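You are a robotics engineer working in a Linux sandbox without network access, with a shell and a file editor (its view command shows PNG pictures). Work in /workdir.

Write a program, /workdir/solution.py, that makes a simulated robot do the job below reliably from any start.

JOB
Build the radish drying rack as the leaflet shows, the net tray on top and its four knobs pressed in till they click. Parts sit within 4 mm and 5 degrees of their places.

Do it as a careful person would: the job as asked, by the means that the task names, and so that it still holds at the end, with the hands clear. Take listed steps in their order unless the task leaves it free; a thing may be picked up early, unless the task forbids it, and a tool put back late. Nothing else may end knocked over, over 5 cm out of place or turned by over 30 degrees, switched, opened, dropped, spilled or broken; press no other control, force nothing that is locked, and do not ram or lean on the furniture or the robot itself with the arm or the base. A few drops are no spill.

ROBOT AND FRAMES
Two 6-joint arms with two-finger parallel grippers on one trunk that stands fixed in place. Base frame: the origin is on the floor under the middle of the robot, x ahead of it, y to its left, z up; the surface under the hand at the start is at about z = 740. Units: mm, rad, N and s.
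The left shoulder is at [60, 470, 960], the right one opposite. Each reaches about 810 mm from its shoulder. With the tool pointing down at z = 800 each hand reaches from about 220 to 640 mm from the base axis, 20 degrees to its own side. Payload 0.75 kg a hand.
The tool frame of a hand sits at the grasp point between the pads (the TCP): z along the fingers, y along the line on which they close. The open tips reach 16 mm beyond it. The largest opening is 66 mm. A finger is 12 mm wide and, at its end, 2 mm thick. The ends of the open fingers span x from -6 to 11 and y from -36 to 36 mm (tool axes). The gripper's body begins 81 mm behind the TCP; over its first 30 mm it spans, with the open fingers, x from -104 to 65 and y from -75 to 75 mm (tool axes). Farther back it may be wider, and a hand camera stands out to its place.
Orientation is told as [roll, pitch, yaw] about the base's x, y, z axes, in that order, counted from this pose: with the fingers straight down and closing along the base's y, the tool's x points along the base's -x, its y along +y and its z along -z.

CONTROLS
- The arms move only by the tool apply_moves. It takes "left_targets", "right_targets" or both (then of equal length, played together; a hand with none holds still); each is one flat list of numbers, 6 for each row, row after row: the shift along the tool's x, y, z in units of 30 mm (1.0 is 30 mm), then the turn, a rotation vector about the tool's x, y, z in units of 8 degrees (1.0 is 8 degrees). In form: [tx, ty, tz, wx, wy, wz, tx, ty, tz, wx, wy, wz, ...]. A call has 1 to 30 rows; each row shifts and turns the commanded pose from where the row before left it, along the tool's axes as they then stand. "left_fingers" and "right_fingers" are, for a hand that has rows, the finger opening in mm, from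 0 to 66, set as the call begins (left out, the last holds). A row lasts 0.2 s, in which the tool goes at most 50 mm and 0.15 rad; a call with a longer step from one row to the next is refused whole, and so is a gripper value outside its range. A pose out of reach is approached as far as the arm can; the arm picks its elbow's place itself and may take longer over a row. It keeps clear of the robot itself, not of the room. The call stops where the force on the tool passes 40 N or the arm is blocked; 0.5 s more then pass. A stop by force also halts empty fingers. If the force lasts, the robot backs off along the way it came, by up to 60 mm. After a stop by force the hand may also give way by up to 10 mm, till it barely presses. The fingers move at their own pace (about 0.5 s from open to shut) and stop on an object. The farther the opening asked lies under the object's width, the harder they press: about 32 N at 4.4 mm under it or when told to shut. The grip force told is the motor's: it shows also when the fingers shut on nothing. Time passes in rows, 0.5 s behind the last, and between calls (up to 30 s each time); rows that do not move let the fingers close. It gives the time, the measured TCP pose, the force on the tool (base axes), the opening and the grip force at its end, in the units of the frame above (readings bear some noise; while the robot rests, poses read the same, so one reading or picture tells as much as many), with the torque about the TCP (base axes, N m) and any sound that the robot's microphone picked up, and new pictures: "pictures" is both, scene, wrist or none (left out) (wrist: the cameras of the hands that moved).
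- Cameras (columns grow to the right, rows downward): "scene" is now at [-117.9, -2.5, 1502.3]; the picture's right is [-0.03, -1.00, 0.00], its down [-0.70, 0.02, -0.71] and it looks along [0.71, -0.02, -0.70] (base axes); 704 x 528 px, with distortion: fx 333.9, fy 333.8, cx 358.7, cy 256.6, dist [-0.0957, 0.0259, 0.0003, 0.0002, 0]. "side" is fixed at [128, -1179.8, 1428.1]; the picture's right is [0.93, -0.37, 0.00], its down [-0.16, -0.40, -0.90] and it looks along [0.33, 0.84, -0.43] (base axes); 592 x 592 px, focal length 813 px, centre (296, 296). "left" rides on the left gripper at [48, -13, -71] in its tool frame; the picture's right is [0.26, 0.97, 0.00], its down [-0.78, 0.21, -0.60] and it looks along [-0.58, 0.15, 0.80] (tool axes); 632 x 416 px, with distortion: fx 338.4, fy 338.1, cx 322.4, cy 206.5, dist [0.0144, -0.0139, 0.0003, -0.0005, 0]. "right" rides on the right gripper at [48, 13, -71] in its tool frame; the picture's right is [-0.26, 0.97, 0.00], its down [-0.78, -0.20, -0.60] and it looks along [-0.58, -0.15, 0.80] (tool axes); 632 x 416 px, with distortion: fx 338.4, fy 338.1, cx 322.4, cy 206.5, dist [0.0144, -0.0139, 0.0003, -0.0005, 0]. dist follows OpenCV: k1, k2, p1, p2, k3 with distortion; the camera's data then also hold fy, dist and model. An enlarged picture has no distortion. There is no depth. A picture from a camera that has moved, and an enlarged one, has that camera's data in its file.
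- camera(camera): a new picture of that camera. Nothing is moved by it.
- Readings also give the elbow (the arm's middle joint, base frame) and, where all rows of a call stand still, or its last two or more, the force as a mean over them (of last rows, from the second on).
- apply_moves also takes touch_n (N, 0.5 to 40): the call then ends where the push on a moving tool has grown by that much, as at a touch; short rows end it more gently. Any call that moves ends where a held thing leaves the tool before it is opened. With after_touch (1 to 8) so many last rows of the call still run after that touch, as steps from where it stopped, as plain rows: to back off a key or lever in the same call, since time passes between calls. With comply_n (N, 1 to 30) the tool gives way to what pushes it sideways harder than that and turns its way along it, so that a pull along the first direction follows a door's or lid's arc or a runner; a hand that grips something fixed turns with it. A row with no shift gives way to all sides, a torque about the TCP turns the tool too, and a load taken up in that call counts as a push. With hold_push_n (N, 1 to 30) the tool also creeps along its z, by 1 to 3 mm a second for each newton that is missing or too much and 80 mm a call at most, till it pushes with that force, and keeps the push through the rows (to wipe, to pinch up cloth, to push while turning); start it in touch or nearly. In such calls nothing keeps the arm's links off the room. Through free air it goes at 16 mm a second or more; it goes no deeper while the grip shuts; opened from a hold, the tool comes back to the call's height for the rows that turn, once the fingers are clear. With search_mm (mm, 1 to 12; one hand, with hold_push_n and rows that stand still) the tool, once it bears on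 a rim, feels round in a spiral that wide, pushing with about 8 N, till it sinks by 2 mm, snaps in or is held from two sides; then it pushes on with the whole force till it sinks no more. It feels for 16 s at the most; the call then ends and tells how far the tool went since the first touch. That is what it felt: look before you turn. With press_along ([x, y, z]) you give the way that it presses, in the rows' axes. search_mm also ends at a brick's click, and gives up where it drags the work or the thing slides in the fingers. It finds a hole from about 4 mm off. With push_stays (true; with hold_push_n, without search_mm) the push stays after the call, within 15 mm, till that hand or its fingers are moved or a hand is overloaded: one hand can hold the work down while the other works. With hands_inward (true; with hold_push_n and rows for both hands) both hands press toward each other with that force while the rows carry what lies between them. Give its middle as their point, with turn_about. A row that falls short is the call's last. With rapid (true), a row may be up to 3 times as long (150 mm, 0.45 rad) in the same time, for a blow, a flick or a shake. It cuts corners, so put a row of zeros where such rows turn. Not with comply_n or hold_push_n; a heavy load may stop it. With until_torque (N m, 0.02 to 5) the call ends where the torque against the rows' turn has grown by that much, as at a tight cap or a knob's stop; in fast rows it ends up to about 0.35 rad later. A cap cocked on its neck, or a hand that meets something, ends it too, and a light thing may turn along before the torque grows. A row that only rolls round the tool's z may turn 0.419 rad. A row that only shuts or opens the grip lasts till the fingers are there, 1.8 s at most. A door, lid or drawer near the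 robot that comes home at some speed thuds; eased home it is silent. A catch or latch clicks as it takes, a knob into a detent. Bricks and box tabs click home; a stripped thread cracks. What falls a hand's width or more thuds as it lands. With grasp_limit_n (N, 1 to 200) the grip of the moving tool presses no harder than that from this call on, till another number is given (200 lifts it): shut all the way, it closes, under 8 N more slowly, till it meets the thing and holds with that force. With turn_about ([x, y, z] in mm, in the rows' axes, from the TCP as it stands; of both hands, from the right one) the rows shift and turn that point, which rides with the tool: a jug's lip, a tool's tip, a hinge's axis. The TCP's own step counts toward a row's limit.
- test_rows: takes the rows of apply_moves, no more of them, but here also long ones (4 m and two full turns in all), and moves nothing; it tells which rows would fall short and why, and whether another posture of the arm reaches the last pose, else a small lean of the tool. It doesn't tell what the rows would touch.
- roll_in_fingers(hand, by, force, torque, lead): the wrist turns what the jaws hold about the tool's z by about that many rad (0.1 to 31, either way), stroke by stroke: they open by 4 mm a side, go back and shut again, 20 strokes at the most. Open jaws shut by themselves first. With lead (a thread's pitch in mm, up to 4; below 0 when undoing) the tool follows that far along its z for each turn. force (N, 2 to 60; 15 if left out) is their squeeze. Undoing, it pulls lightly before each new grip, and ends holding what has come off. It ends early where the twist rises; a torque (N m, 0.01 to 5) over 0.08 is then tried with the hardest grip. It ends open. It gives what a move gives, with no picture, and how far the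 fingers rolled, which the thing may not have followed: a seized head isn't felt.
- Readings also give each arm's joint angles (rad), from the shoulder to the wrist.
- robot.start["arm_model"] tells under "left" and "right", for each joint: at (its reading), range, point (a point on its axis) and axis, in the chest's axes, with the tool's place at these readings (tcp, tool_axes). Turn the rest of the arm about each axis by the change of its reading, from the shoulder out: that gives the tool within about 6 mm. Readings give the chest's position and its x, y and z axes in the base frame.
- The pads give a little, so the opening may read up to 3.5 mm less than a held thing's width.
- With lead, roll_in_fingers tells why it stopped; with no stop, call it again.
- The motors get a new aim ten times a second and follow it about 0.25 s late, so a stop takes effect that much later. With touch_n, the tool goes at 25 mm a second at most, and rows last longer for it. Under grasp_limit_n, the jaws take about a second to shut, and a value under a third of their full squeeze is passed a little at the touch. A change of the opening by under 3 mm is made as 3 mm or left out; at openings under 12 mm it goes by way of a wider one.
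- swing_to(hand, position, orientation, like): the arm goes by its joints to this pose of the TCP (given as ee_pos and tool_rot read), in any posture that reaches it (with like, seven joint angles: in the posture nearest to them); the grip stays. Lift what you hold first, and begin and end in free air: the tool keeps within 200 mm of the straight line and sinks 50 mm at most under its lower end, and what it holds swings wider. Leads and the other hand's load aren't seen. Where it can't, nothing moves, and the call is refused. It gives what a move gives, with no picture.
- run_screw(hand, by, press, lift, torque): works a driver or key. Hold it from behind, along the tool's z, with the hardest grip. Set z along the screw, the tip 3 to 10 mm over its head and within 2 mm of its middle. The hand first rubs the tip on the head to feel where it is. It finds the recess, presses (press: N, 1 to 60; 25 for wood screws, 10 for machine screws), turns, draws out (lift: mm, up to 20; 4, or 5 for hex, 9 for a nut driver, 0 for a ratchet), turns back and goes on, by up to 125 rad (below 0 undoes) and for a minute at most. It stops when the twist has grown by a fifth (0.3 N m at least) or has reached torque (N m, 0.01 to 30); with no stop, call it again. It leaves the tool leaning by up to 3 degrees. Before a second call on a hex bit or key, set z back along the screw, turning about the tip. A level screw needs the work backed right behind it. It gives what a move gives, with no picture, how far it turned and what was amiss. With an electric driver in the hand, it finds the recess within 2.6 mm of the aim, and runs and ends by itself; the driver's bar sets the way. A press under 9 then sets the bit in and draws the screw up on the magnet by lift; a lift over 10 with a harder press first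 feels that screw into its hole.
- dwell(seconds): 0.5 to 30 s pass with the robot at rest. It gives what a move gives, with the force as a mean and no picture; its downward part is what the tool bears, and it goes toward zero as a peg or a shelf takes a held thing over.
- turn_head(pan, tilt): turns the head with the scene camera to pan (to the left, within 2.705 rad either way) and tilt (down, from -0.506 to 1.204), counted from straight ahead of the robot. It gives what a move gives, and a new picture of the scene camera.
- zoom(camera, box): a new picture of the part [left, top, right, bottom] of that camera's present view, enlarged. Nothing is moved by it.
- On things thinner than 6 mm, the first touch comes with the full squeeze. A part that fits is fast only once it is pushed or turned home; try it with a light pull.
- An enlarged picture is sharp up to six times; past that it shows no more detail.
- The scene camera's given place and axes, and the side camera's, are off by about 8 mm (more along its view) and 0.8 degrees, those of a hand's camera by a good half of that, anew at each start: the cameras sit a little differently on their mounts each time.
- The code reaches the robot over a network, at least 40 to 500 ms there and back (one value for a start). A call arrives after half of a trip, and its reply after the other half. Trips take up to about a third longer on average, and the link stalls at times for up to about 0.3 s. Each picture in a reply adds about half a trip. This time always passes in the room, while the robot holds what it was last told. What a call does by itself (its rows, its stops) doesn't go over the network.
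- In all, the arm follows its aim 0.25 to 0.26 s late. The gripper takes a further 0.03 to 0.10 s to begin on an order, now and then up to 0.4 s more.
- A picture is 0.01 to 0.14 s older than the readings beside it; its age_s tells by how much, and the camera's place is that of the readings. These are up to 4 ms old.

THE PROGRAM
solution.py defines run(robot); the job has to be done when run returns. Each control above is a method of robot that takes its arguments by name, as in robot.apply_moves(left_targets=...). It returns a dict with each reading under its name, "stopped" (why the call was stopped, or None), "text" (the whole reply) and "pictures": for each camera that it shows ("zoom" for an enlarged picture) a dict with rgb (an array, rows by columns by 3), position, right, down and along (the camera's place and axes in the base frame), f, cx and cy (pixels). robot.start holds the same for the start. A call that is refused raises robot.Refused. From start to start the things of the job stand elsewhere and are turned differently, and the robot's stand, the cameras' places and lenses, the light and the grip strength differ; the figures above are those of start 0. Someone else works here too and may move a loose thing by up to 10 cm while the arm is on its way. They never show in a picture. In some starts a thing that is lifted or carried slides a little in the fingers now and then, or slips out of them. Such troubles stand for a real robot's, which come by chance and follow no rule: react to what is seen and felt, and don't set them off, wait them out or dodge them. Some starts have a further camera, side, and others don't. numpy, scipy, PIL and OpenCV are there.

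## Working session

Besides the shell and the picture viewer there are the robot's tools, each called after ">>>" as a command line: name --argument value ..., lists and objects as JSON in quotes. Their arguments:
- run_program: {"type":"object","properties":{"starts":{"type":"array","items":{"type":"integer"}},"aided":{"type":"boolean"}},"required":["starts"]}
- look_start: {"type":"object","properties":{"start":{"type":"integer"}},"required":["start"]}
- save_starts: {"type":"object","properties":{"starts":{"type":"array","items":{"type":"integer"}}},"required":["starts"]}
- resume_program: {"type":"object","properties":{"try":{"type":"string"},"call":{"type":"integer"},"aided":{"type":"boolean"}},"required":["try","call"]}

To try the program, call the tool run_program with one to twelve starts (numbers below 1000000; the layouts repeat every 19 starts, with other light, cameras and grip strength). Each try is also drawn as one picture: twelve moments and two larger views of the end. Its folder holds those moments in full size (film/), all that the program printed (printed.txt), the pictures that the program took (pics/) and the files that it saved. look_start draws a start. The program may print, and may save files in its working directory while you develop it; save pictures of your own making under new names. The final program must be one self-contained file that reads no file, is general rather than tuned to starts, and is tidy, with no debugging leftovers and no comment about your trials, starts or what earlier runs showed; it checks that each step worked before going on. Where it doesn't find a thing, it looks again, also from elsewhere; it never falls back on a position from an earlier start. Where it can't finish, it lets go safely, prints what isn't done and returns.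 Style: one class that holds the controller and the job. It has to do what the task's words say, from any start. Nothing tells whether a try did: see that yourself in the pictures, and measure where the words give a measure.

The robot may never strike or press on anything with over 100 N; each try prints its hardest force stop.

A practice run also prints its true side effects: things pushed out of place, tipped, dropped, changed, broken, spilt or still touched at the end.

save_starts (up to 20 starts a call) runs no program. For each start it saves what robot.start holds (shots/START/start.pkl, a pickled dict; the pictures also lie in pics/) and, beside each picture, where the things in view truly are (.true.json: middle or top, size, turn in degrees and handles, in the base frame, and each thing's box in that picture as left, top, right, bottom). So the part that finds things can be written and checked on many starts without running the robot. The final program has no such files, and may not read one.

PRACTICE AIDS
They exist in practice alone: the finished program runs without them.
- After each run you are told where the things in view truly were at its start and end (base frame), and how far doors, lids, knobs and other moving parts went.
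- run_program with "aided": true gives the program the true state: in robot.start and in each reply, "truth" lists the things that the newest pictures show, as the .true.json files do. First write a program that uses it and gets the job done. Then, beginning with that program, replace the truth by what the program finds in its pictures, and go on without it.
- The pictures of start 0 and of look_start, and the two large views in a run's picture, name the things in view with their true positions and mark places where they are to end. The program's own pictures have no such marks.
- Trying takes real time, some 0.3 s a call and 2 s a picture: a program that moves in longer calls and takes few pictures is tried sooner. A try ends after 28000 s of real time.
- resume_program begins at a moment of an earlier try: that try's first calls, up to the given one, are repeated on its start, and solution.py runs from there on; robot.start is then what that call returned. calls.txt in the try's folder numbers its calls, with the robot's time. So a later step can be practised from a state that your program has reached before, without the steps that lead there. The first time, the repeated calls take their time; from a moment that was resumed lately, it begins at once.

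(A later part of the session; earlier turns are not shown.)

>>> run_program --starts '[19,20,21,22,23,24,25,26,27,28]'

```text
start 19: the program ran to its end; ended at 17 s after 8 calls; force stops 0; side effects: none; picture: runs/022_start19/film.png
truly, at the start (base frame, mm): drip tray middle [574.0, 85.0, 756.0], turned -15.0 degrees; slatted tray middle [491.0, 512.0, 756.0], turned 179.0 degrees; net tray middle [468.0, -360.0, 756.0], turned 138.0 degrees; bamboo post middle [538.0, 327.0, 785.0], turned -77.0 degrees; bamboo post middle [500.0, -123.0, 785.0], turned -81.0 degrees; bamboo post middle [585.0, 338.0, 785.0], turned -77.0 degrees; bamboo post middle [548.0, -116.0, 785.0], turned -81.0 degrees; bamboo post middle [632.0, 348.0, 785.0], turned -77.0 degrees; bamboo post middle [595.0, -109.0, 785.0], turned -81.0 degrees; bamboo post middle [679.0, 359.0, 785.0], turned -77.0 degrees; bamboo post middle [643.0, -102.0, 785.0], turned -81.0 degrees; corner knob middle [377.0, 154.0, 752.0], turned 60.0 degrees; corner knob middle [396.0, 19.0, 752.0], turned -104.0 degrees; corner knob middle [388.0, 69.0, 752.0], turned -1.0 degrees; corner knob middle [313.0, -167.0, 752.0], turned -12.0 degrees; peg board middle [524.0, -120.0, 748.0], turned -81.0 degrees
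truly, at the end (base frame, mm): drip tray middle [574.0, 85.0, 756.0], turned -15.0 degrees; slatted tray middle [491.0, 512.0, 756.0], turned 179.0 degrees; net tray middle [468.0, -360.0, 756.0], turned 138.0 degrees; bamboo post middle [538.0, 327.0, 785.0], turned -77.0 degrees; bamboo post middle [500.0, -123.0, 785.0], turned -81.0 degrees; bamboo post middle [585.0, 338.0, 785.0], turned -77.0 degrees; bamboo post middle [548.0, -116.0, 785.0], turned -81.0 degrees; bamboo post middle [632.0, 348.0, 785.0], turned -77.0 degrees; bamboo post middle [595.0, -109.0, 785.0], turned -81.0 degrees; bamboo post middle [679.0, 359.0, 785.0], turned -77.0 degrees; bamboo post middle [643.0, -102.0, 785.0], turned -81.0 degrees; corner knob middle [377.0, 154.0, 752.0], turned 60.0 degrees; corner knob middle [396.0, 19.0, 752.0], turned -104.0 degrees; corner knob middle [388.0, 69.0, 752.0], turned -1.0 degrees; corner knob middle [313.0, -167.0, 752.0], turned -12.0 degrees
all found

start 20: the program ran to its end; ended at 16 s after 8 calls; force stops 0; side effects: none; picture: runs/022_start20/film.png
truly, at the start (base frame, mm): drip tray middle [592.0, -52.0, 756.0], turned 73.0 degrees; slatted tray middle [666.0, 328.0, 756.0], turned 61.0 degrees; net tray middle [525.0, -505.0, 756.0], turned -72.0 degrees; bamboo post middle [486.0, 127.0, 785.0], turned -90.0 degrees; bamboo post middle [486.0, -267.0, 785.0], turned -90.0 degrees; bamboo post middle [534.0, 127.0, 785.0], turned -90.0 degrees; bamboo post middle [534.0, -267.0, 785.0], turned -90.0 degrees; bamboo post middle [582.0, 127.0, 785.0], turned -90.0 degrees; bamboo post middle [582.0, -267.0, 785.0], turned -90.0 degrees; bamboo post middle [630.0, 127.0, 785.0], turned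 -90.0 degrees; bamboo post middle [630.0, -267.0, 785.0], turned -90.0 degrees; corner knob middle [365.0, -60.0, 752.0], turned -105.0 degrees; corner knob middle [461.0, -310.0, 752.0], turned 130.0 degrees; corner knob middle [443.0, 60.0, 752.0], turned -88.0 degrees; corner knob middle [426.0, -148.0, 752.0], turned 107.0 degrees; peg board middle [510.0, 127.0, 748.0], turned -90.0 degrees
truly, at the end (base frame, mm): drip tray middle [592.0, -52.0, 756.0], turned 73.0 degrees; slatted tray middle [666.0, 328.0, 756.0], turned 61.0 degrees; net tray middle [525.0, -505.0, 756.0], turned -72.0 degrees; bamboo post middle [486.0, 127.0, 785.0], turned -90.0 degrees; bamboo post middle [486.0, -267.0, 785.0], turned -90.0 degrees; bamboo post middle [534.0, 127.0, 785.0], turned -90.0 degrees; bamboo post middle [534.0, -267.0, 785.0], turned -90.0 degrees; bamboo post middle [582.0, 127.0, 785.0], turned -90.0 degrees; bamboo post middle [582.0, -267.0, 785.0], turned -90.0 degrees; bamboo post middle [630.0, 127.0, 785.0], turned -90.0 degrees; bamboo post middle [630.0, -267.0, 785.0], turned -90.0 degrees; corner knob middle [365.0, -60.0, 752.0], turned -105.0 degrees; corner knob middle [461.0, -310.0, 752.0], turned 130.0 degrees; corner knob middle [443.0, 60.0, 752.0], turned -88.0 degrees; corner knob middle [426.0, -148.0, 752.0], turned 107.0 degrees
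all found

start 21: the program ran to its end; ended at 15 s after 10 calls; force stops 0; side effects: none; picture: runs/022_start21/film.png
truly, at the start (base frame, mm): drip tray middle [487.0, -50.0, 756.0], turned -85.0 degrees; slatted tray middle [485.0, 441.0, 756.0], turned -134.0 degrees; net tray middle [515.0, -419.0, 756.0], turned 132.0 degrees; bamboo post middle [550.0, 143.0, 785.0], turned -81.0 degrees; bamboo post middle [463.0, -217.0, 785.0], turned -91.0 degrees; bamboo post middle [597.0, 151.0, 785.0], turned -81.0 degrees; bamboo post middle [511.0, -218.0, 785.0], turned -91.0 degrees; bamboo post middle [645.0, 158.0, 785.0], turned -81.0 degrees; bamboo post middle [559.0, -218.0, 785.0], turned -91.0 degrees; bamboo post middle [692.0, 166.0, 785.0], turned -81.0 degrees; bamboo post middle [607.0, -219.0, 785.0], turned -91.0 degrees; corner knob middle [392.0, 162.0, 752.0], turned 158.0 degrees; corner knob middle [316.0, -134.0, 752.0], turned 140.0 degrees; corner knob middle [407.0, 244.0, 752.0], turned -27.0 degrees; corner knob middle [336.0, 101.0, 752.0], turned 123.0 degrees; peg board middle [487.0, -218.0, 748.0], turned -91.0 degrees
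truly, at the end (base frame, mm): drip tray middle [487.0, -50.0, 756.0], turned -85.0 degrees; slatted tray middle [485.0, 441.0, 756.0], turned -134.0 degrees; net tray middle [515.0, -419.0, 756.0], turned 132.0 degrees; bamboo post middle [550.0, 143.0, 785.0], turned -81.0 degrees; bamboo post middle [463.0, -217.0, 785.0], turned -91.0 degrees; bamboo post middle [597.0, 151.0, 785.0], turned -81.0 degrees; bamboo post middle [511.0, -218.0, 785.0], turned -91.0 degrees; bamboo post middle [645.0, 158.0, 785.0], turned -81.0 degrees; bamboo post middle [559.0, -218.0, 785.0], turned -91.0 degrees; bamboo post middle [692.0, 166.0, 785.0], turned -81.0 degrees; bamboo post middle [607.0, -219.0, 785.0], turned -91.0 degrees; corner knob middle [392.0, 162.0, 752.0], turned 158.0 degrees; corner knob middle [316.0, -134.0, 752.0], turned 140.0 degrees; corner knob middle [407.0, 244.0, 752.0], turned -27.0 degrees; corner knob middle [336.0, 101.0, 752.0], turned 123.0 degrees
all found

start 22: the program ran to its end; ended at 16 s after 8 calls; force stops 0; side effects: none; picture: runs/022_start22/film.png
truly, at the start (base frame, mm): drip tray middle [469.0, 99.0, 756.0], turned 6.0 degrees; slatted tray middle [549.0, 465.0, 756.0], turned -86.0 degrees; net tray middle [492.0, -373.0, 756.0], turned 33.0 degrees; bamboo post middle [377.0, 260.0, 785.0], turned -101.0 degrees; bamboo post middle [468.0, -137.0, 785.0], turned -93.0 degrees; bamboo post middle [424.0, 251.0, 785.0], turned -101.0 degrees; bamboo post middle [516.0, -140.0, 785.0], turned -93.0 degrees; bamboo post middle [471.0, 241.0, 785.0], turned -101.0 degrees; bamboo post middle [564.0, -142.0, 785.0], turned -93.0 degrees; bamboo post middle [518.0, 232.0, 785.0],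 turned -101.0 degrees; bamboo post middle [612.0, -145.0, 785.0], turned -93.0 degrees; corner knob middle [367.0, -79.0, 752.0], turned -89.0 degrees; corner knob middle [288.0, -74.0, 752.0], turned -129.0 degrees; corner knob middle [690.0, 209.0, 752.0], turned -28.0 degrees; corner knob middle [514.0, -57.0, 752.0], turned -160.0 degrees; peg board middle [400.0, 255.0, 748.0], turned -101.0 degrees
truly, at the end (base frame, mm): drip tray middle [469.0, 99.0, 756.0], turned 6.0 degrees; slatted tray middle [549.0, 465.0, 756.0], turned -86.0 degrees; net tray middle [492.0, -373.0, 756.0], turned 33.0 degrees; bamboo post middle [377.0, 260.0, 785.0], turned -101.0 degrees; bamboo post middle [468.0, -137.0, 785.0], turned -93.0 degrees; bamboo post middle [424.0, 251.0, 785.0], turned -101.0 degrees; bamboo post middle [516.0, -140.0, 785.0], turned -93.0 degrees; bamboo post middle [471.0, 241.0, 785.0], turned -101.0 degrees; bamboo post middle [564.0, -142.0, 785.0], turned -93.0 degrees; bamboo post middle [518.0, 232.0, 785.0], turned -101.0 degrees; bamboo post middle [612.0, -145.0, 785.0], turned -93.0 degrees; corner knob middle [367.0, -79.0, 752.0], turned -89.0 degrees; corner knob middle [288.0, -74.0, 752.0], turned -129.0 degrees; corner knob middle [690.0, 209.0, 752.0], turned -28.0 degrees; corner knob middle [514.0, -57.0, 752.0], turned -160.0 degrees
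all found

start 23: the program ran to its end; ended at 14 s after 10 calls; force stops 0; side effects: none; picture: runs/022_start23/film.png
truly, at the start (base frame, mm): drip tray middle [512.0, -11.0, 756.0], turned 163.0 degrees; slatted tray middle [552.0, 510.0, 756.0], turned 90.0 degrees; net tray middle [522.0, -398.0, 756.0], turned 90.0 degrees; bamboo post middle [498.0, 272.0, 785.0], turned -92.0 degrees; bamboo post middle [528.0, -178.0, 785.0], turned -95.0 degrees; bamboo post middle [546.0, 270.0, 785.0], turned -92.0 degrees; bamboo post middle [576.0, -182.0, 785.0], turned -95.0 degrees; bamboo post middle [594.0, 268.0, 785.0], turned -92.0 degrees; bamboo post middle [624.0, -186.0, 785.0], turned -95.0 degrees; bamboo post middle [642.0, 267.0, 785.0], turned -92.0 degrees; bamboo post middle [672.0, -190.0, 785.0], turned -95.0 degrees; corner knob middle [414.0, 180.0, 752.0], turned -51.0 degrees; corner knob middle [383.0, -283.0, 752.0], turned 149.0 degrees; corner knob middle [658.0, 146.0, 752.0], turned -154.0 degrees; corner knob middle [334.0, -58.0, 752.0], turned -57.0 degrees
truly, at the end (base frame, mm): drip tray middle [512.0, -11.0, 756.0], turned 163.0 degrees; slatted tray middle [552.0, 510.0, 756.0], turned 90.0 degrees; net tray middle [522.0, -398.0, 756.0], turned 90.0 degrees; bamboo post middle [498.0, 272.0, 785.0], turned -92.0 degrees; bamboo post middle [528.0, -178.0, 785.0], turned -95.0 degrees; bamboo post middle [546.0, 270.0, 785.0], turned -92.0 degrees; bamboo post middle [576.0, -182.0, 785.0], turned -95.0 degrees; bamboo post middle [594.0, 268.0, 785.0], turned -92.0 degrees; bamboo post middle [624.0, -186.0, 785.0], turned -95.0 degrees; bamboo post middle [642.0, 267.0, 785.0], turned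 -92.0 degrees; bamboo post middle [672.0, -190.0, 785.0], turned -95.0 degrees; corner knob middle [414.0, 180.0, 752.0], turned -51.0 degrees; corner knob middle [383.0, -283.0, 752.0], turned 149.0 degrees; corner knob middle [658.0, 146.0, 752.0], turned -154.0 degrees; corner knob middle [334.0, -58.0, 752.0], turned -57.0 degrees
all found

start 24: the program ran to its end; ended at 15 s after 10 calls; force stops 0; side effects: none; picture: runs/022_start24/film.png
truly, at the start (base frame, mm): drip tray middle [561.0, 42.0, 756.0], turned -137.0 degrees; slatted tray middle [538.0, 455.0, 756.0], turned -13.0 degrees; net tray middle [470.0, -414.0, 756.0], turned 139.0 degrees; bamboo post middle [416.0, 250.0, 785.0], turned -98.0 degrees; bamboo post middle [438.0, -171.0, 785.0], turned -91.0 degrees; bamboo post middle [464.0, 244.0, 785.0], turned -98.0 degrees; bamboo post middle [486.0, -172.0, 785.0], turned -91.0 degrees; bamboo post middle [511.0, 237.0, 785.0], turned -98.0 degrees; bamboo post middle [534.0, -173.0, 785.0], turned -91.0 degrees; bamboo post middle [559.0, 230.0, 785.0], turned -98.0 degrees; bamboo post middle [582.0, -174.0, 785.0], turned -91.0 degrees; corner knob middle [370.0, 65.0, 752.0], turned 165.0 degrees; corner knob middle [290.0, -85.0, 752.0], turned -62.0 degrees; corner knob middle [334.0, 133.0, 752.0], turned 135.0 degrees; corner knob middle [375.0, -34.0, 752.0], turned 54.0 degrees; peg board middle [440.0, 247.0, 748.0], turned -98.0 degrees
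truly, at the end (base frame, mm): drip tray middle [561.0, 42.0, 756.0], turned -137.0 degrees; slatted tray middle [538.0, 455.0, 756.0], turned -13.0 degrees; net tray middle [470.0, -414.0, 756.0], turned 139.0 degrees; bamboo post middle [416.0, 250.0, 785.0], turned -98.0 degrees; bamboo post middle [438.0, -171.0, 785.0], turned -91.0 degrees; bamboo post middle [464.0, 244.0, 785.0], turned -98.0 degrees; bamboo post middle [486.0, -172.0, 785.0], turned -91.0 degrees; bamboo post middle [511.0, 237.0, 785.0], turned -98.0 degrees; bamboo post middle [534.0, -173.0, 785.0], turned -91.0 degrees; bamboo post middle [559.0, 230.0, 785.0], turned -98.0 degrees; bamboo post middle [582.0, -174.0, 785.0], turned -91.0 degrees; corner knob middle [370.0, 65.0, 752.0], turned 165.0 degrees; corner knob middle [290.0, -85.0, 752.0], turned -62.0 degrees; corner knob middle [334.0, 133.0, 752.0], turned 135.0 degrees; corner knob middle [375.0, -34.0, 752.0], turned 54.0 degrees
all found

start 25: the program ran to its end; ended at 17 s after 10 calls; force stops 0; side effects: none; picture: runs/022_start25/film.png
truly, at the start (base frame, mm): drip tray middle [564.0, 6.0, 756.0], turned 1.0 degrees; slatted tray middle [486.0, 343.0, 756.0], turned 165.0 degrees; net tray middle [536.0, -404.0, 756.0], turned 177.0 degrees; bamboo post middle [496.0, 159.0, 785.0], turned -79.0 degrees; bamboo post middle [506.0, -231.0, 785.0], turned -93.0 degrees; bamboo post middle [543.0, 168.0, 785.0], turned -79.0 degrees; bamboo post middle [554.0, -233.0, 785.0], turned -93.0 degrees; bamboo post middle [590.0, 178.0, 785.0], turned -79.0 degrees; bamboo post middle [602.0, -235.0, 785.0], turned -93.0 degrees; bamboo post middle [638.0, 187.0, 785.0], turned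 -79.0 degrees; bamboo post middle [650.0, -238.0, 785.0], turned -93.0 degrees; corner knob middle [376.0, -68.0, 752.0], turned -49.0 degrees; corner knob middle [465.0, -133.0, 752.0], turned 38.0 degrees; corner knob middle [339.0, 174.0, 752.0], turned 123.0 degrees; corner knob middle [359.0, -383.0, 752.0], turned 83.0 degrees; peg board middle [520.0, 164.0, 748.0], turned -79.0 degrees
truly, at the end (base frame, mm): drip tray middle [564.0, 6.0, 756.0], turned 1.0 degrees; slatted tray middle [486.0, 343.0, 756.0], turned 165.0 degrees; net tray middle [536.0, -404.0, 756.0], turned 177.0 degrees; bamboo post middle [496.0, 159.0, 785.0], turned -79.0 degrees; bamboo post middle [506.0, -231.0, 785.0], turned -93.0 degrees; bamboo post middle [543.0, 168.0, 785.0], turned -79.0 degrees; bamboo post middle [554.0, -233.0, 785.0], turned -93.0 degrees; bamboo post middle [590.0, 178.0, 785.0], turned -79.0 degrees; bamboo post middle [602.0, -235.0, 785.0], turned -93.0 degrees; bamboo post middle [638.0, 187.0, 785.0], turned -79.0 degrees; bamboo post middle [650.0, -238.0, 785.0], turned -93.0 degrees; corner knob middle [376.0, -68.0, 752.0], turned -49.0 degrees; corner knob middle [465.0, -133.0, 752.0], turned 38.0 degrees; corner knob middle [339.0, 174.0, 752.0], turned 123.0 degrees; corner knob middle [359.0, -383.0, 752.0], turned 83.0 degrees
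all found

start 26: the program ran to its end; ended at 15 s after 10 calls; force stops 0; side effects: none; picture: runs/022_start26/film.png
truly, at the start (base frame, mm): drip tray middle [499.0, 20.0, 756.0], turned -73.0 degrees; slatted tray middle [492.0, 481.0, 756.0], turned -138.0 degrees; net tray middle [548.0, -322.0, 756.0], turned 175.0 degrees; bamboo post middle [428.0, 212.0, 785.0], turned -85.0 degrees; bamboo post middle [436.0, -167.0, 785.0], turned -90.0 degrees; bamboo post middle [476.0, 216.0, 785.0], turned -85.0 degrees; bamboo post middle [484.0, -167.0, 785.0], turned -90.0 degrees; bamboo post middle [523.0, 220.0, 785.0], turned -85.0 degrees; bamboo post middle [532.0, -167.0, 785.0], turned -90.0 degrees; bamboo post middle [571.0, 224.0, 785.0], turned -85.0 degrees; bamboo post middle [580.0, -167.0, 785.0], turned -90.0 degrees; corner knob middle [349.0, 36.0, 752.0], turned -54.0 degrees; corner knob middle [311.0, -253.0, 752.0], turned 125.0 degrees; corner knob middle [342.0, 265.0, 752.0], turned 12.0 degrees; corner knob middle [677.0, -108.0, 752.0], turned -157.0 degrees; peg board middle [452.0, 214.0, 748.0], turned -85.0 degrees
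truly, at the end (base frame, mm): drip tray middle [499.0, 20.0, 756.0], turned -73.0 degrees; slatted tray middle [492.0, 481.0, 756.0], turned -138.0 degrees; net tray middle [548.0, -322.0, 756.0], turned 175.0 degrees; bamboo post middle [428.0, 212.0, 785.0], turned -85.0 degrees; bamboo post middle [436.0, -167.0, 785.0], turned -90.0 degrees; bamboo post middle [476.0, 216.0, 785.0], turned -85.0 degrees; bamboo post middle [484.0, -167.0, 785.0], turned -90.0 degrees; bamboo post middle [523.0, 220.0, 785.0], turned -85.0 degrees; bamboo post middle [532.0, -167.0, 785.0], turned -90.0 degrees; bamboo post middle [571.0, 224.0, 785.0], turned -85.0 degrees; bamboo post middle [580.0, -167.0, 785.0], turned -90.0 degrees; corner knob middle [349.0, 36.0, 752.0], turned -54.0 degrees; corner knob middle [311.0, -253.0, 752.0], turned 125.0 degrees; corner knob middle [342.0, 265.0, 752.0], turned 12.0 degrees; corner knob middle [677.0, -108.0, 752.0], turned -157.0 degrees
all found

start 27: the program ran to its end; ended at 18 s after 10 calls; force stops 0; side effects: none; picture: runs/022_start27/film.png
truly, at the start (base frame, mm): drip tray middle [495.0, 68.0, 756.0], turned 143.0 degrees; slatted tray middle [621.0, 443.0, 756.0], turned -12.0 degrees; net tray middle [436.0, -367.0, 756.0], turned 29.0 degrees; bamboo post middle [448.0, 281.0, 785.0], turned -91.0 degrees; bamboo post middle [459.0, -111.0, 785.0], turned -89.0 degrees; bamboo post middle [496.0, 280.0, 785.0], turned -91.0 degrees; bamboo post middle [507.0, -111.0, 785.0], turned -89.0 degrees; bamboo post middle [544.0, 279.0, 785.0], turned -91.0 degrees; bamboo post middle [555.0, -110.0, 785.0], turned -89.0 degrees; bamboo post middle [592.0, 278.0, 785.0], turned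 -91.0 degrees; bamboo post middle [603.0, -109.0, 785.0], turned -89.0 degrees; corner knob middle [299.0, 353.0, 752.0], turned -80.0 degrees; corner knob middle [346.0, -203.0, 752.0], turned -167.0 degrees; corner knob middle [306.0, 175.0, 752.0], turned 73.0 degrees; corner knob middle [459.0, -186.0, 752.0], turned -1.0 degrees; peg board middle [472.0, 280.0, 748.0], turned -91.0 degrees
truly, at the end (base frame, mm): drip tray middle [495.0, 68.0, 756.0], turned 143.0 degrees; slatted tray middle [621.0, 443.0, 756.0], turned -12.0 degrees; net tray middle [436.0, -367.0, 756.0], turned 29.0 degrees; bamboo post middle [448.0, 281.0, 785.0], turned -91.0 degrees; bamboo post middle [459.0, -111.0, 785.0], turned -89.0 degrees; bamboo post middle [496.0, 280.0, 785.0], turned -91.0 degrees; bamboo post middle [507.0, -111.0, 785.0], turned -89.0 degrees; bamboo post middle [544.0, 279.0, 785.0], turned -91.0 degrees; bamboo post middle [555.0, -110.0, 785.0], turned -89.0 degrees; bamboo post middle [592.0, 278.0, 785.0], turned -91.0 degrees; bamboo post middle [603.0, -109.0, 785.0], turned -89.0 degrees; corner knob middle [299.0, 353.0, 752.0], turned -80.0 degrees; corner knob middle [346.0, -203.0, 752.0], turned -167.0 degrees; corner knob middle [306.0, 175.0, 752.0], turned 73.0 degrees; corner knob middle [459.0, -186.0, 752.0], turned -1.0 degrees
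all found

start 28: the program ran to its end; ended at 17 s after 10 calls; force stops 0; side effects: none; picture: runs/022_start28/film.png
truly, at the start (base frame, mm): drip tray middle [577.0, 93.0, 756.0], turned -57.0 degrees; slatted tray middle [632.0, 495.0, 756.0], turned -110.0 degrees; net tray middle [467.0, -363.0, 756.0], turned -23.0 degrees; bamboo post middle [476.0, 291.0, 785.0], turned -93.0 degrees; bamboo post middle [419.0, -148.0, 785.0], turned -90.0 degrees; bamboo post middle [524.0, 289.0, 785.0], turned -93.0 degrees; bamboo post middle [467.0, -148.0, 785.0], turned -90.0 degrees; bamboo post middle [572.0, 286.0, 785.0], turned -93.0 degrees; bamboo post middle [515.0, -148.0, 785.0], turned -90.0 degrees; bamboo post middle [620.0, 283.0, 785.0], turned -93.0 degrees; bamboo post middle [563.0, -148.0, 785.0], turned -90.0 degrees; corner knob middle [342.0, 203.0, 752.0], turned -173.0 degrees; corner knob middle [322.0, -28.0, 752.0], turned -66.0 degrees; corner knob middle [440.0, 474.0, 752.0], turned -164.0 degrees; corner knob middle [400.0, -26.0, 752.0], turned -110.0 degrees; peg board middle [443.0, -148.0, 748.0], turned -90.0 degrees
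truly, at the end (base frame, mm): drip tray middle [577.0, 93.0, 756.0], turned -57.0 degrees; slatted tray middle [632.0, 495.0, 756.0], turned -110.0 degrees; net tray middle [467.0, -363.0, 756.0], turned -23.0 degrees; bamboo post middle [476.0, 291.0, 785.0], turned -93.0 degrees; bamboo post middle [419.0, -148.0, 785.0], turned -90.0 degrees; bamboo post middle [524.0, 289.0, 785.0], turned -93.0 degrees; bamboo post middle [467.0, -148.0, 785.0], turned -90.0 degrees; bamboo post middle [572.0, 286.0, 785.0], turned -93.0 degrees; bamboo post middle [515.0, -148.0, 785.0], turned -90.0 degrees; bamboo post middle [620.0, 283.0, 785.0], turned -93.0 degrees; bamboo post middle [563.0, -148.0, 785.0], turned -90.0 degrees; corner knob middle [342.0, 203.0, 752.0], turned -173.0 degrees; corner knob middle [322.0, -28.0, 752.0], turned -66.0 degrees; corner knob middle [440.0, 474.0, 752.0], turned -164.0 degrees; corner knob middle [400.0, -26.0, 752.0], turned -110.0 degrees
all found
```

>>> run_program --starts '[29,30,31,32,33,34,35,36,37]'

```text
start 29: the program ran to its end; ended at 17 s after 10 calls; force stops 0; side effects: none; picture: runs/023_start29/film.png
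truly, at the start (base frame, mm): drip tray middle [459.0, -74.0, 756.0], turned 88.0 degrees; slatted tray middle [449.0, 397.0, 756.0], turned -11.0 degrees; net tray middle [482.0, -506.0, 756.0], turned -113.0 degrees; bamboo post middle [499.0, 179.0, 785.0], turned -85.0 degrees; bamboo post middle [398.0, -270.0, 785.0], turned -84.0 degrees; bamboo post middle [547.0, 183.0, 785.0], turned -85.0 degrees; bamboo post middle [446.0, -265.0, 785.0], turned -84.0 degrees; bamboo post middle [595.0, 187.0, 785.0], turned -85.0 degrees; bamboo post middle [493.0, -259.0, 785.0], turned -84.0 degrees; bamboo post middle [643.0, 191.0, 785.0], turned -85.0 degrees; bamboo post middle [541.0, -254.0, 785.0], turned -84.0 degrees; corner knob middle [341.0, -54.0, 752.0], turned -74.0 degrees; corner knob middle [300.0, 69.0, 752.0], turned 6.0 degrees; corner knob middle [386.0, 101.0, 752.0], turned -109.0 degrees; corner knob middle [298.0, -107.0, 752.0], turned -98.0 degrees; peg board middle [422.0, -267.0, 748.0], turned -84.0 degrees
truly, at the end (base frame, mm): drip tray middle [459.0, -74.0, 756.0], turned 88.0 degrees; slatted tray middle [449.0, 397.0, 756.0], turned -11.0 degrees; net tray middle [482.0, -506.0, 756.0], turned -113.0 degrees; bamboo post middle [499.0, 179.0, 785.0], turned -85.0 degrees; bamboo post middle [398.0, -270.0, 785.0], turned -84.0 degrees; bamboo post middle [547.0, 183.0, 785.0], turned -85.0 degrees; bamboo post middle [446.0, -265.0, 785.0], turned -84.0 degrees; bamboo post middle [595.0, 187.0, 785.0], turned -85.0 degrees; bamboo post middle [493.0, -259.0, 785.0], turned -84.0 degrees; bamboo post middle [643.0, 191.0, 785.0], turned -85.0 degrees; bamboo post middle [541.0, -254.0, 785.0], turned -84.0 degrees;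 corner knob middle [341.0, -54.0, 752.0], turned -74.0 degrees; corner knob middle [300.0, 69.0, 752.0], turned 6.0 degrees; corner knob middle [386.0, 101.0, 752.0], turned -109.0 degrees; corner knob middle [298.0, -107.0, 752.0], turned -98.0 degrees
all found

start 30: the program ran to its end; ended at 15 s after 10 calls; force stops 0; side effects: none; picture: runs/023_start30/film.png
truly, at the start (base frame, mm): drip tray middle [513.0, -101.0, 756.0], turned -80.0 degrees; slatted tray middle [587.0, 263.0, 756.0], turned -165.0 degrees; net tray middle [438.0, -535.0, 756.0], turned 87.0 degrees; bamboo post middle [356.0, 71.0, 785.0], turned -90.0 degrees; bamboo post middle [386.0, -317.0, 785.0], turned -90.0 degrees; bamboo post middle [404.0, 71.0, 785.0], turned -90.0 degrees; bamboo post middle [434.0, -317.0, 785.0], turned -90.0 degrees; bamboo post middle [452.0, 71.0, 785.0], turned -90.0 degrees; bamboo post middle [482.0, -317.0, 785.0], turned -90.0 degrees; bamboo post middle [500.0, 71.0, 785.0], turned -90.0 degrees; bamboo post middle [530.0, -317.0, 785.0], turned -90.0 degrees; corner knob middle [353.0, -14.0, 752.0], turned 24.0 degrees; corner knob middle [306.0, -111.0, 752.0], turned -44.0 degrees; corner knob middle [369.0, 276.0, 752.0], turned -77.0 degrees; corner knob middle [341.0, -248.0, 752.0], turned 97.0 degrees; peg board middle [410.0, -317.0, 748.0], turned -90.0 degrees
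truly, at the end (base frame, mm): drip tray middle [513.0, -101.0, 756.0], turned -80.0 degrees; slatted tray middle [587.0, 263.0, 756.0], turned -165.0 degrees; net tray middle [438.0, -535.0, 756.0], turned 87.0 degrees; bamboo post middle [356.0, 71.0, 785.0], turned -90.0 degrees; bamboo post middle [386.0, -317.0, 785.0], turned -90.0 degrees; bamboo post middle [404.0, 71.0, 785.0], turned -90.0 degrees; bamboo post middle [434.0, -317.0, 785.0], turned -90.0 degrees; bamboo post middle [452.0, 71.0, 785.0], turned -90.0 degrees; bamboo post middle [482.0, -317.0, 785.0], turned -90.0 degrees; bamboo post middle [500.0, 71.0, 785.0], turned -90.0 degrees; bamboo post middle [530.0, -317.0, 785.0], turned -90.0 degrees; corner knob middle [353.0, -14.0, 752.0], turned 24.0 degrees; corner knob middle [306.0, -111.0, 752.0], turned -44.0 degrees; corner knob middle [369.0, 276.0, 752.0], turned -77.0 degrees; corner knob middle [341.0, -248.0, 752.0], turned 97.0 degrees
all found

start 31: the program ran to its end; ended at 16 s after 10 calls; force stops 0; side effects: none; picture: runs/023_start31/film.png
truly, at the start (base frame, mm): drip tray middle [554.0, 58.0, 756.0], turned 20.0 degrees; slatted tray middle [488.0, 468.0, 756.0], turned -138.0 degrees; net tray middle [510.0, -428.0, 756.0], turned 83.0 degrees; bamboo post middle [448.0, 216.0, 785.0], turned -91.0 degrees; bamboo post middle [488.0, -159.0, 785.0], turned -105.0 degrees; bamboo post middle [496.0, 215.0, 785.0], turned -91.0 degrees; bamboo post middle [534.0, -172.0, 785.0], turned -105.0 degrees; bamboo post middle [544.0, 215.0, 785.0], turned -91.0 degrees; bamboo post middle [581.0, -184.0, 785.0], turned -105.0 degrees; bamboo post middle [592.0, 214.0, 785.0], turned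 -91.0 degrees; bamboo post middle [627.0, -197.0, 785.0], turned -105.0 degrees; corner knob middle [651.0, 250.0, 752.0], turned -25.0 degrees; corner knob middle [347.0, -258.0, 752.0], turned -161.0 degrees; corner knob middle [310.0, -2.0, 752.0], turned -83.0 degrees; corner knob middle [359.0, -20.0, 752.0], turned -113.0 degrees; peg board middle [472.0, 216.0, 748.0], turned -91.0 degrees
truly, at the end (base frame, mm): drip tray middle [554.0, 58.0, 756.0], turned 20.0 degrees; slatted tray middle [488.0, 468.0, 756.0], turned -138.0 degrees; net tray middle [510.0, -428.0, 756.0], turned 83.0 degrees; bamboo post middle [448.0, 216.0, 785.0], turned -91.0 degrees; bamboo post middle [488.0, -159.0, 785.0], turned -105.0 degrees; bamboo post middle [496.0, 215.0, 785.0], turned -91.0 degrees; bamboo post middle [534.0, -172.0, 785.0], turned -105.0 degrees; bamboo post middle [544.0, 215.0, 785.0], turned -91.0 degrees; bamboo post middle [581.0, -184.0, 785.0], turned -105.0 degrees; bamboo post middle [592.0, 214.0, 785.0], turned -91.0 degrees; bamboo post middle [627.0, -197.0, 785.0], turned -105.0 degrees; corner knob middle [651.0, 250.0, 752.0], turned -25.0 degrees; corner knob middle [347.0, -258.0, 752.0], turned -161.0 degrees; corner knob middle [310.0, -2.0, 752.0], turned -83.0 degrees; corner knob middle [359.0, -20.0, 752.0], turned -113.0 degrees
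all found

start 32: the program ran to its end; ended at 16 s after 10 calls; force stops 0; side effects: none; picture: runs/023_start32/film.png
truly, at the start (base frame, mm): drip tray middle [587.0, 186.0, 756.0], turned 72.0 degrees; slatted tray middle [509.0, 619.0, 756.0], turned 51.0 degrees; net tray middle [499.0, -182.0, 756.0], turned 110.0 degrees; bamboo post middle [407.0, 413.0, 785.0], turned -88.0 degrees; bamboo post middle [427.0, -1.0, 785.0], turned -90.0 degrees; bamboo post middle [455.0, 414.0, 785.0], turned -88.0 degrees; bamboo post middle [475.0, -1.0, 785.0], turned -90.0 degrees; bamboo post middle [503.0, 416.0, 785.0], turned -88.0 degrees; bamboo post middle [523.0, 0.0, 785.0], turned -90.0 degrees; bamboo post middle [551.0, 417.0, 785.0], turned -88.0 degrees; bamboo post middle [571.0, 0.0, 785.0], turned -90.0 degrees; corner knob middle [350.0, 77.0, 752.0], turned -30.0 degrees; corner knob middle [329.0, -95.0, 752.0], turned -7.0 degrees; corner knob middle [405.0, 137.0, 752.0], turned 145.0 degrees; corner knob middle [327.0, 282.0, 752.0], turned 155.0 degrees; peg board middle [451.0, -1.0, 748.0], turned -90.0 degrees
truly, at the end (base frame, mm): drip tray middle [587.0, 186.0, 756.0], turned 72.0 degrees; slatted tray middle [509.0, 619.0, 756.0], turned 51.0 degrees; net tray middle [499.0, -182.0, 756.0], turned 110.0 degrees; bamboo post middle [407.0, 413.0, 785.0], turned -88.0 degrees; bamboo post middle [427.0, -1.0, 785.0], turned -90.0 degrees; bamboo post middle [455.0, 414.0, 785.0], turned -88.0 degrees; bamboo post middle [475.0, -1.0, 785.0], turned -90.0 degrees; bamboo post middle [503.0, 416.0, 785.0], turned -88.0 degrees; bamboo post middle [523.0, 0.0, 785.0], turned -90.0 degrees; bamboo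 post middle [551.0, 417.0, 785.0], turned -88.0 degrees; bamboo post middle [571.0, 0.0, 785.0], turned -90.0 degrees; corner knob middle [350.0, 77.0, 752.0], turned -30.0 degrees; corner knob middle [329.0, -95.0, 752.0], turned -7.0 degrees; corner knob middle [405.0, 137.0, 752.0], turned 145.0 degrees; corner knob middle [327.0, 282.0, 752.0], turned 155.0 degrees; peg board middle [431.0, 414.0, 748.0], turned -88.0 degrees
all found

start 33: the program ran to its end; ended at 18 s after 10 calls; force stops 0; side effects: none; picture: runs/023_start33/film.png
truly, at the start (base frame, mm): drip tray middle [597.0, 70.0, 756.0], turned -161.0 degrees; slatted tray middle [511.0, 414.0, 756.0], turned 4.0 degrees; net tray middle [483.0, -295.0, 756.0], turned 32.0 degrees; bamboo post middle [420.0, 271.0, 785.0], turned -91.0 degrees; bamboo post middle [436.0, -117.0, 785.0], turned -90.0 degrees; bamboo post middle [468.0, 270.0, 785.0], turned -91.0 degrees; bamboo post middle [484.0, -117.0, 785.0], turned -90.0 degrees; bamboo post middle [516.0, 269.0, 785.0], turned -91.0 degrees; bamboo post middle [532.0, -117.0, 785.0], turned -90.0 degrees; bamboo post middle [564.0, 269.0, 785.0], turned -91.0 degrees; bamboo post middle [580.0, -117.0, 785.0], turned -90.0 degrees; corner knob middle [341.0, 27.0, 752.0], turned -84.0 degrees; corner knob middle [389.0, -37.0, 752.0], turned -20.0 degrees; corner knob middle [671.0, 263.0, 752.0], turned -179.0 degrees; corner knob middle [312.0, -51.0, 752.0], turned 130.0 degrees; peg board middle [444.0, 271.0, 748.0], turned -91.0 degrees
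truly, at the end (base frame, mm): drip tray middle [597.0, 70.0, 756.0], turned -161.0 degrees; slatted tray middle [511.0, 414.0, 756.0], turned 4.0 degrees; net tray middle [483.0, -295.0, 756.0], turned 32.0 degrees; bamboo post middle [420.0, 271.0, 785.0], turned -91.0 degrees; bamboo post middle [436.0, -117.0, 785.0], turned -90.0 degrees; bamboo post middle [468.0, 270.0, 785.0], turned -91.0 degrees; bamboo post middle [484.0, -117.0, 785.0], turned -90.0 degrees; bamboo post middle [516.0, 269.0, 785.0], turned -91.0 degrees; bamboo post middle [532.0, -117.0, 785.0], turned -90.0 degrees; bamboo post middle [564.0, 269.0, 785.0], turned -91.0 degrees; bamboo post middle [580.0, -117.0, 785.0], turned -90.0 degrees; corner knob middle [341.0, 27.0, 752.0], turned -84.0 degrees; corner knob middle [389.0, -37.0, 752.0], turned -20.0 degrees; corner knob middle [671.0, 263.0, 752.0], turned -179.0 degrees; corner knob middle [312.0, -51.0, 752.0], turned 130.0 degrees
all found

start 34: the program ran to its end; ended at 13 s after 8 calls; force stops 0; side effects: none; picture: runs/023_start34/film.png
truly, at the start (base frame, mm): drip tray middle [558.0, -129.0, 756.0], turned -179.0 degrees; slatted tray middle [537.0, 290.0, 756.0], turned 34.0 degrees; net tray middle [525.0, -495.0, 756.0], turned 141.0 degrees; bamboo post middle [489.0, 88.0, 785.0], turned -85.0 degrees; bamboo post middle [404.0, -269.0, 785.0], turned -94.0 degrees; bamboo post middle [537.0, 93.0, 785.0], turned -85.0 degrees; bamboo post middle [452.0, -272.0, 785.0], turned -94.0 degrees; bamboo post middle [584.0, 97.0, 785.0], turned -85.0 degrees; bamboo post middle [500.0, -276.0, 785.0], turned -94.0 degrees; bamboo post middle [632.0, 102.0, 785.0], turned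 -85.0 degrees; bamboo post middle [548.0, -279.0, 785.0], turned -94.0 degrees; corner knob middle [363.0, -80.0, 752.0], turned -37.0 degrees; corner knob middle [397.0, -133.0, 752.0], turned -94.0 degrees; corner knob middle [331.0, 20.0, 752.0], turned -68.0 degrees; corner knob middle [307.0, -41.0, 752.0], turned 90.0 degrees; peg board middle [428.0, -271.0, 748.0], turned -94.0 degrees
truly, at the end (base frame, mm): drip tray middle [558.0, -129.0, 756.0], turned -179.0 degrees; slatted tray middle [537.0, 290.0, 756.0], turned 34.0 degrees; net tray middle [525.0, -495.0, 756.0], turned 141.0 degrees; bamboo post middle [489.0, 88.0, 785.0], turned -85.0 degrees; bamboo post middle [404.0, -269.0, 785.0], turned -94.0 degrees; bamboo post middle [537.0, 93.0, 785.0], turned -85.0 degrees; bamboo post middle [452.0, -272.0, 785.0], turned -94.0 degrees; bamboo post middle [584.0, 97.0, 785.0], turned -85.0 degrees; bamboo post middle [500.0, -276.0, 785.0], turned -94.0 degrees; bamboo post middle [632.0, 102.0, 785.0], turned -85.0 degrees; bamboo post middle [548.0, -279.0, 785.0], turned -94.0 degrees; corner knob middle [363.0, -80.0, 752.0], turned -37.0 degrees; corner knob middle [397.0, -133.0, 752.0], turned -94.0 degrees; corner knob middle [331.0, 20.0, 752.0], turned -68.0 degrees; corner knob middle [307.0, -41.0, 752.0], turned 90.0 degrees
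all found

start 35: the program ran to its end; ended at 16 s after 10 calls; force stops 0; side effects: none; picture: runs/023_start35/film.png
truly, at the start (base frame, mm): drip tray middle [519.0, 190.0, 756.0], turned 175.0 degrees; slatted tray middle [559.0, 572.0, 756.0], turned -165.0 degrees; net tray middle [450.0, -271.0, 756.0], turned 134.0 degrees; bamboo post middle [386.0, 327.0, 785.0], turned -90.0 degrees; bamboo post middle [399.0, -78.0, 785.0], turned -92.0 degrees; bamboo post middle [434.0, 327.0, 785.0], turned -90.0 degrees; bamboo post middle [447.0, -79.0, 785.0], turned -92.0 degrees; bamboo post middle [482.0, 327.0, 785.0], turned -90.0 degrees; bamboo post middle [495.0, -81.0, 785.0], turned -92.0 degrees; bamboo post middle [530.0, 327.0, 785.0], turned -90.0 degrees; bamboo post middle [542.0, -83.0, 785.0], turned -92.0 degrees; corner knob middle [257.0, 218.0, 752.0], turned 42.0 degrees; corner knob middle [532.0, 22.0, 752.0], turned -24.0 degrees; corner knob middle [625.0, 345.0, 752.0], turned -64.0 degrees; corner knob middle [302.0, 104.0, 752.0], turned -167.0 degrees; peg board middle [410.0, 327.0, 748.0], turned -90.0 degrees
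truly, at the end (base frame, mm): drip tray middle [519.0, 190.0, 756.0], turned 175.0 degrees; slatted tray middle [559.0, 572.0, 756.0], turned -165.0 degrees; net tray middle [450.0, -271.0, 756.0], turned 134.0 degrees; bamboo post middle [386.0, 327.0, 785.0], turned -90.0 degrees; bamboo post middle [399.0, -78.0, 785.0], turned -92.0 degrees; bamboo post middle [434.0, 327.0, 785.0], turned -90.0 degrees; bamboo post middle [447.0, -79.0, 785.0], turned -92.0 degrees; bamboo post middle [482.0, 327.0, 785.0], turned -90.0 degrees; bamboo post middle [495.0, -81.0, 785.0], turned -92.0 degrees; bamboo post middle [530.0, 327.0, 785.0], turned -90.0 degrees; bamboo post middle [542.0, -83.0, 785.0], turned -92.0 degrees; corner knob middle [257.0, 218.0, 752.0], turned 42.0 degrees; corner knob middle [532.0, 22.0, 752.0], turned -24.0 degrees; corner knob middle [625.0, 345.0, 752.0], turned -64.0 degrees; corner knob middle [302.0, 104.0, 752.0], turned -167.0 degrees; peg board middle [410.0, 327.0, 748.0], turned -90.0 degrees
all found

start 36: the program ran to its end; ended at 19 s after 10 calls; force stops 0; side effects: none; picture: runs/023_start36/film.png
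truly, at the start (base frame, mm): drip tray middle [535.0, -41.0, 756.0], turned 81.0 degrees; slatted tray middle [505.0, 354.0, 756.0], turned 129.0 degrees; net tray middle [525.0, -495.0, 756.0], turned -41.0 degrees; bamboo post middle [468.0, 132.0, 785.0], turned -89.0 degrees; bamboo post middle [494.0, -230.0, 785.0], turned -89.0 degrees; bamboo post middle [516.0, 133.0, 785.0], turned -89.0 degrees; bamboo post middle [542.0, -230.0, 785.0], turned -89.0 degrees; bamboo post middle [564.0, 133.0, 785.0], turned -89.0 degrees; bamboo post middle [590.0, -229.0, 785.0], turned -89.0 degrees; bamboo post middle [612.0, 134.0, 785.0], turned -89.0 degrees; bamboo post middle [638.0, -228.0, 785.0], turned -89.0 degrees; corner knob middle [309.0, 127.0, 752.0], turned -77.0 degrees; corner knob middle [338.0, 31.0, 752.0], turned -176.0 degrees; corner knob middle [317.0, -47.0, 752.0], turned 23.0 degrees; corner knob middle [347.0, -322.0, 752.0], turned 90.0 degrees; peg board middle [518.0, -230.0, 748.0], turned -89.0 degrees
truly, at the end (base frame, mm): drip tray middle [535.0, -41.0, 756.0], turned 81.0 degrees; slatted tray middle [505.0, 354.0, 756.0], turned 129.0 degrees; net tray middle [525.0, -495.0, 756.0], turned -41.0 degrees; bamboo post middle [468.0, 132.0, 785.0], turned -89.0 degrees; bamboo post middle [494.0, -230.0, 785.0], turned -89.0 degrees; bamboo post middle [516.0, 133.0, 785.0], turned -89.0 degrees; bamboo post middle [542.0, -230.0, 785.0], turned -89.0 degrees; bamboo post middle [564.0, 133.0, 785.0], turned -89.0 degrees; bamboo post middle [590.0, -229.0, 785.0], turned -89.0 degrees; bamboo post middle [612.0, 134.0, 785.0], turned -89.0 degrees; bamboo post middle [638.0, -228.0, 785.0], turned -89.0 degrees; corner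 knob middle [309.0, 127.0, 752.0], turned -77.0 degrees; corner knob middle [338.0, 31.0, 752.0], turned -176.0 degrees; corner knob middle [317.0, -47.0, 752.0], turned 23.0 degrees; corner knob middle [347.0, -322.0, 752.0], turned 90.0 degrees
all found

start 37: the program ran to its end; ended at 19 s after 10 calls; force stops 0; side effects: none; picture: runs/023_start37/film.png
truly, at the start (base frame, mm): drip tray middle [468.0, -32.0, 756.0], turned -165.0 degrees; slatted tray middle [704.0, 329.0, 756.0], turned -167.0 degrees; net tray middle [503.0, -453.0, 756.0], turned -31.0 degrees; bamboo post middle [436.0, 177.0, 785.0], turned -90.0 degrees; bamboo post middle [485.0, -222.0, 785.0], turned -88.0 degrees; bamboo post middle [484.0, 177.0, 785.0], turned -90.0 degrees; bamboo post middle [533.0, -221.0, 785.0], turned -88.0 degrees; bamboo post middle [532.0, 177.0, 785.0], turned -90.0 degrees; bamboo post middle [581.0, -219.0, 785.0], turned -88.0 degrees; bamboo post middle [580.0, 177.0, 785.0], turned -90.0 degrees; bamboo post middle [629.0, -218.0, 785.0], turned -88.0 degrees; corner knob middle [577.0, 125.0, 752.0], turned -27.0 degrees; corner knob middle [379.0, 118.0, 752.0], turned 71.0 degrees; corner knob middle [671.0, 103.0, 752.0], turned 109.0 degrees; corner knob middle [391.0, -176.0, 752.0], turned -93.0 degrees; peg board middle [460.0, 177.0, 748.0], turned -90.0 degrees
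truly, at the end (base frame, mm): drip tray middle [468.0, -32.0, 756.0], turned -165.0 degrees; slatted tray middle [704.0, 329.0, 756.0], turned -167.0 degrees; net tray middle [503.0, -453.0, 756.0], turned -31.0 degrees; bamboo post middle [436.0, 177.0, 785.0], turned -90.0 degrees; bamboo post middle [485.0, -222.0, 785.0], turned -88.0 degrees; bamboo post middle [484.0, 177.0, 785.0], turned -90.0 degrees; bamboo post middle [533.0, -221.0, 785.0], turned -88.0 degrees; bamboo post middle [532.0, 177.0, 785.0], turned -90.0 degrees; bamboo post middle [581.0, -219.0, 785.0], turned -88.0 degrees; bamboo post middle [580.0, 177.0, 785.0], turned -90.0 degrees; bamboo post middle [629.0, -218.0, 785.0], turned -88.0 degrees; corner knob middle [577.0, 125.0, 752.0], turned -27.0 degrees; corner knob middle [379.0, 118.0, 752.0], turned 71.0 degrees; corner knob middle [671.0, 103.0, 752.0], turned 109.0 degrees; corner knob middle [391.0, -176.0, 752.0], turned -93.0 degrees
all found
```

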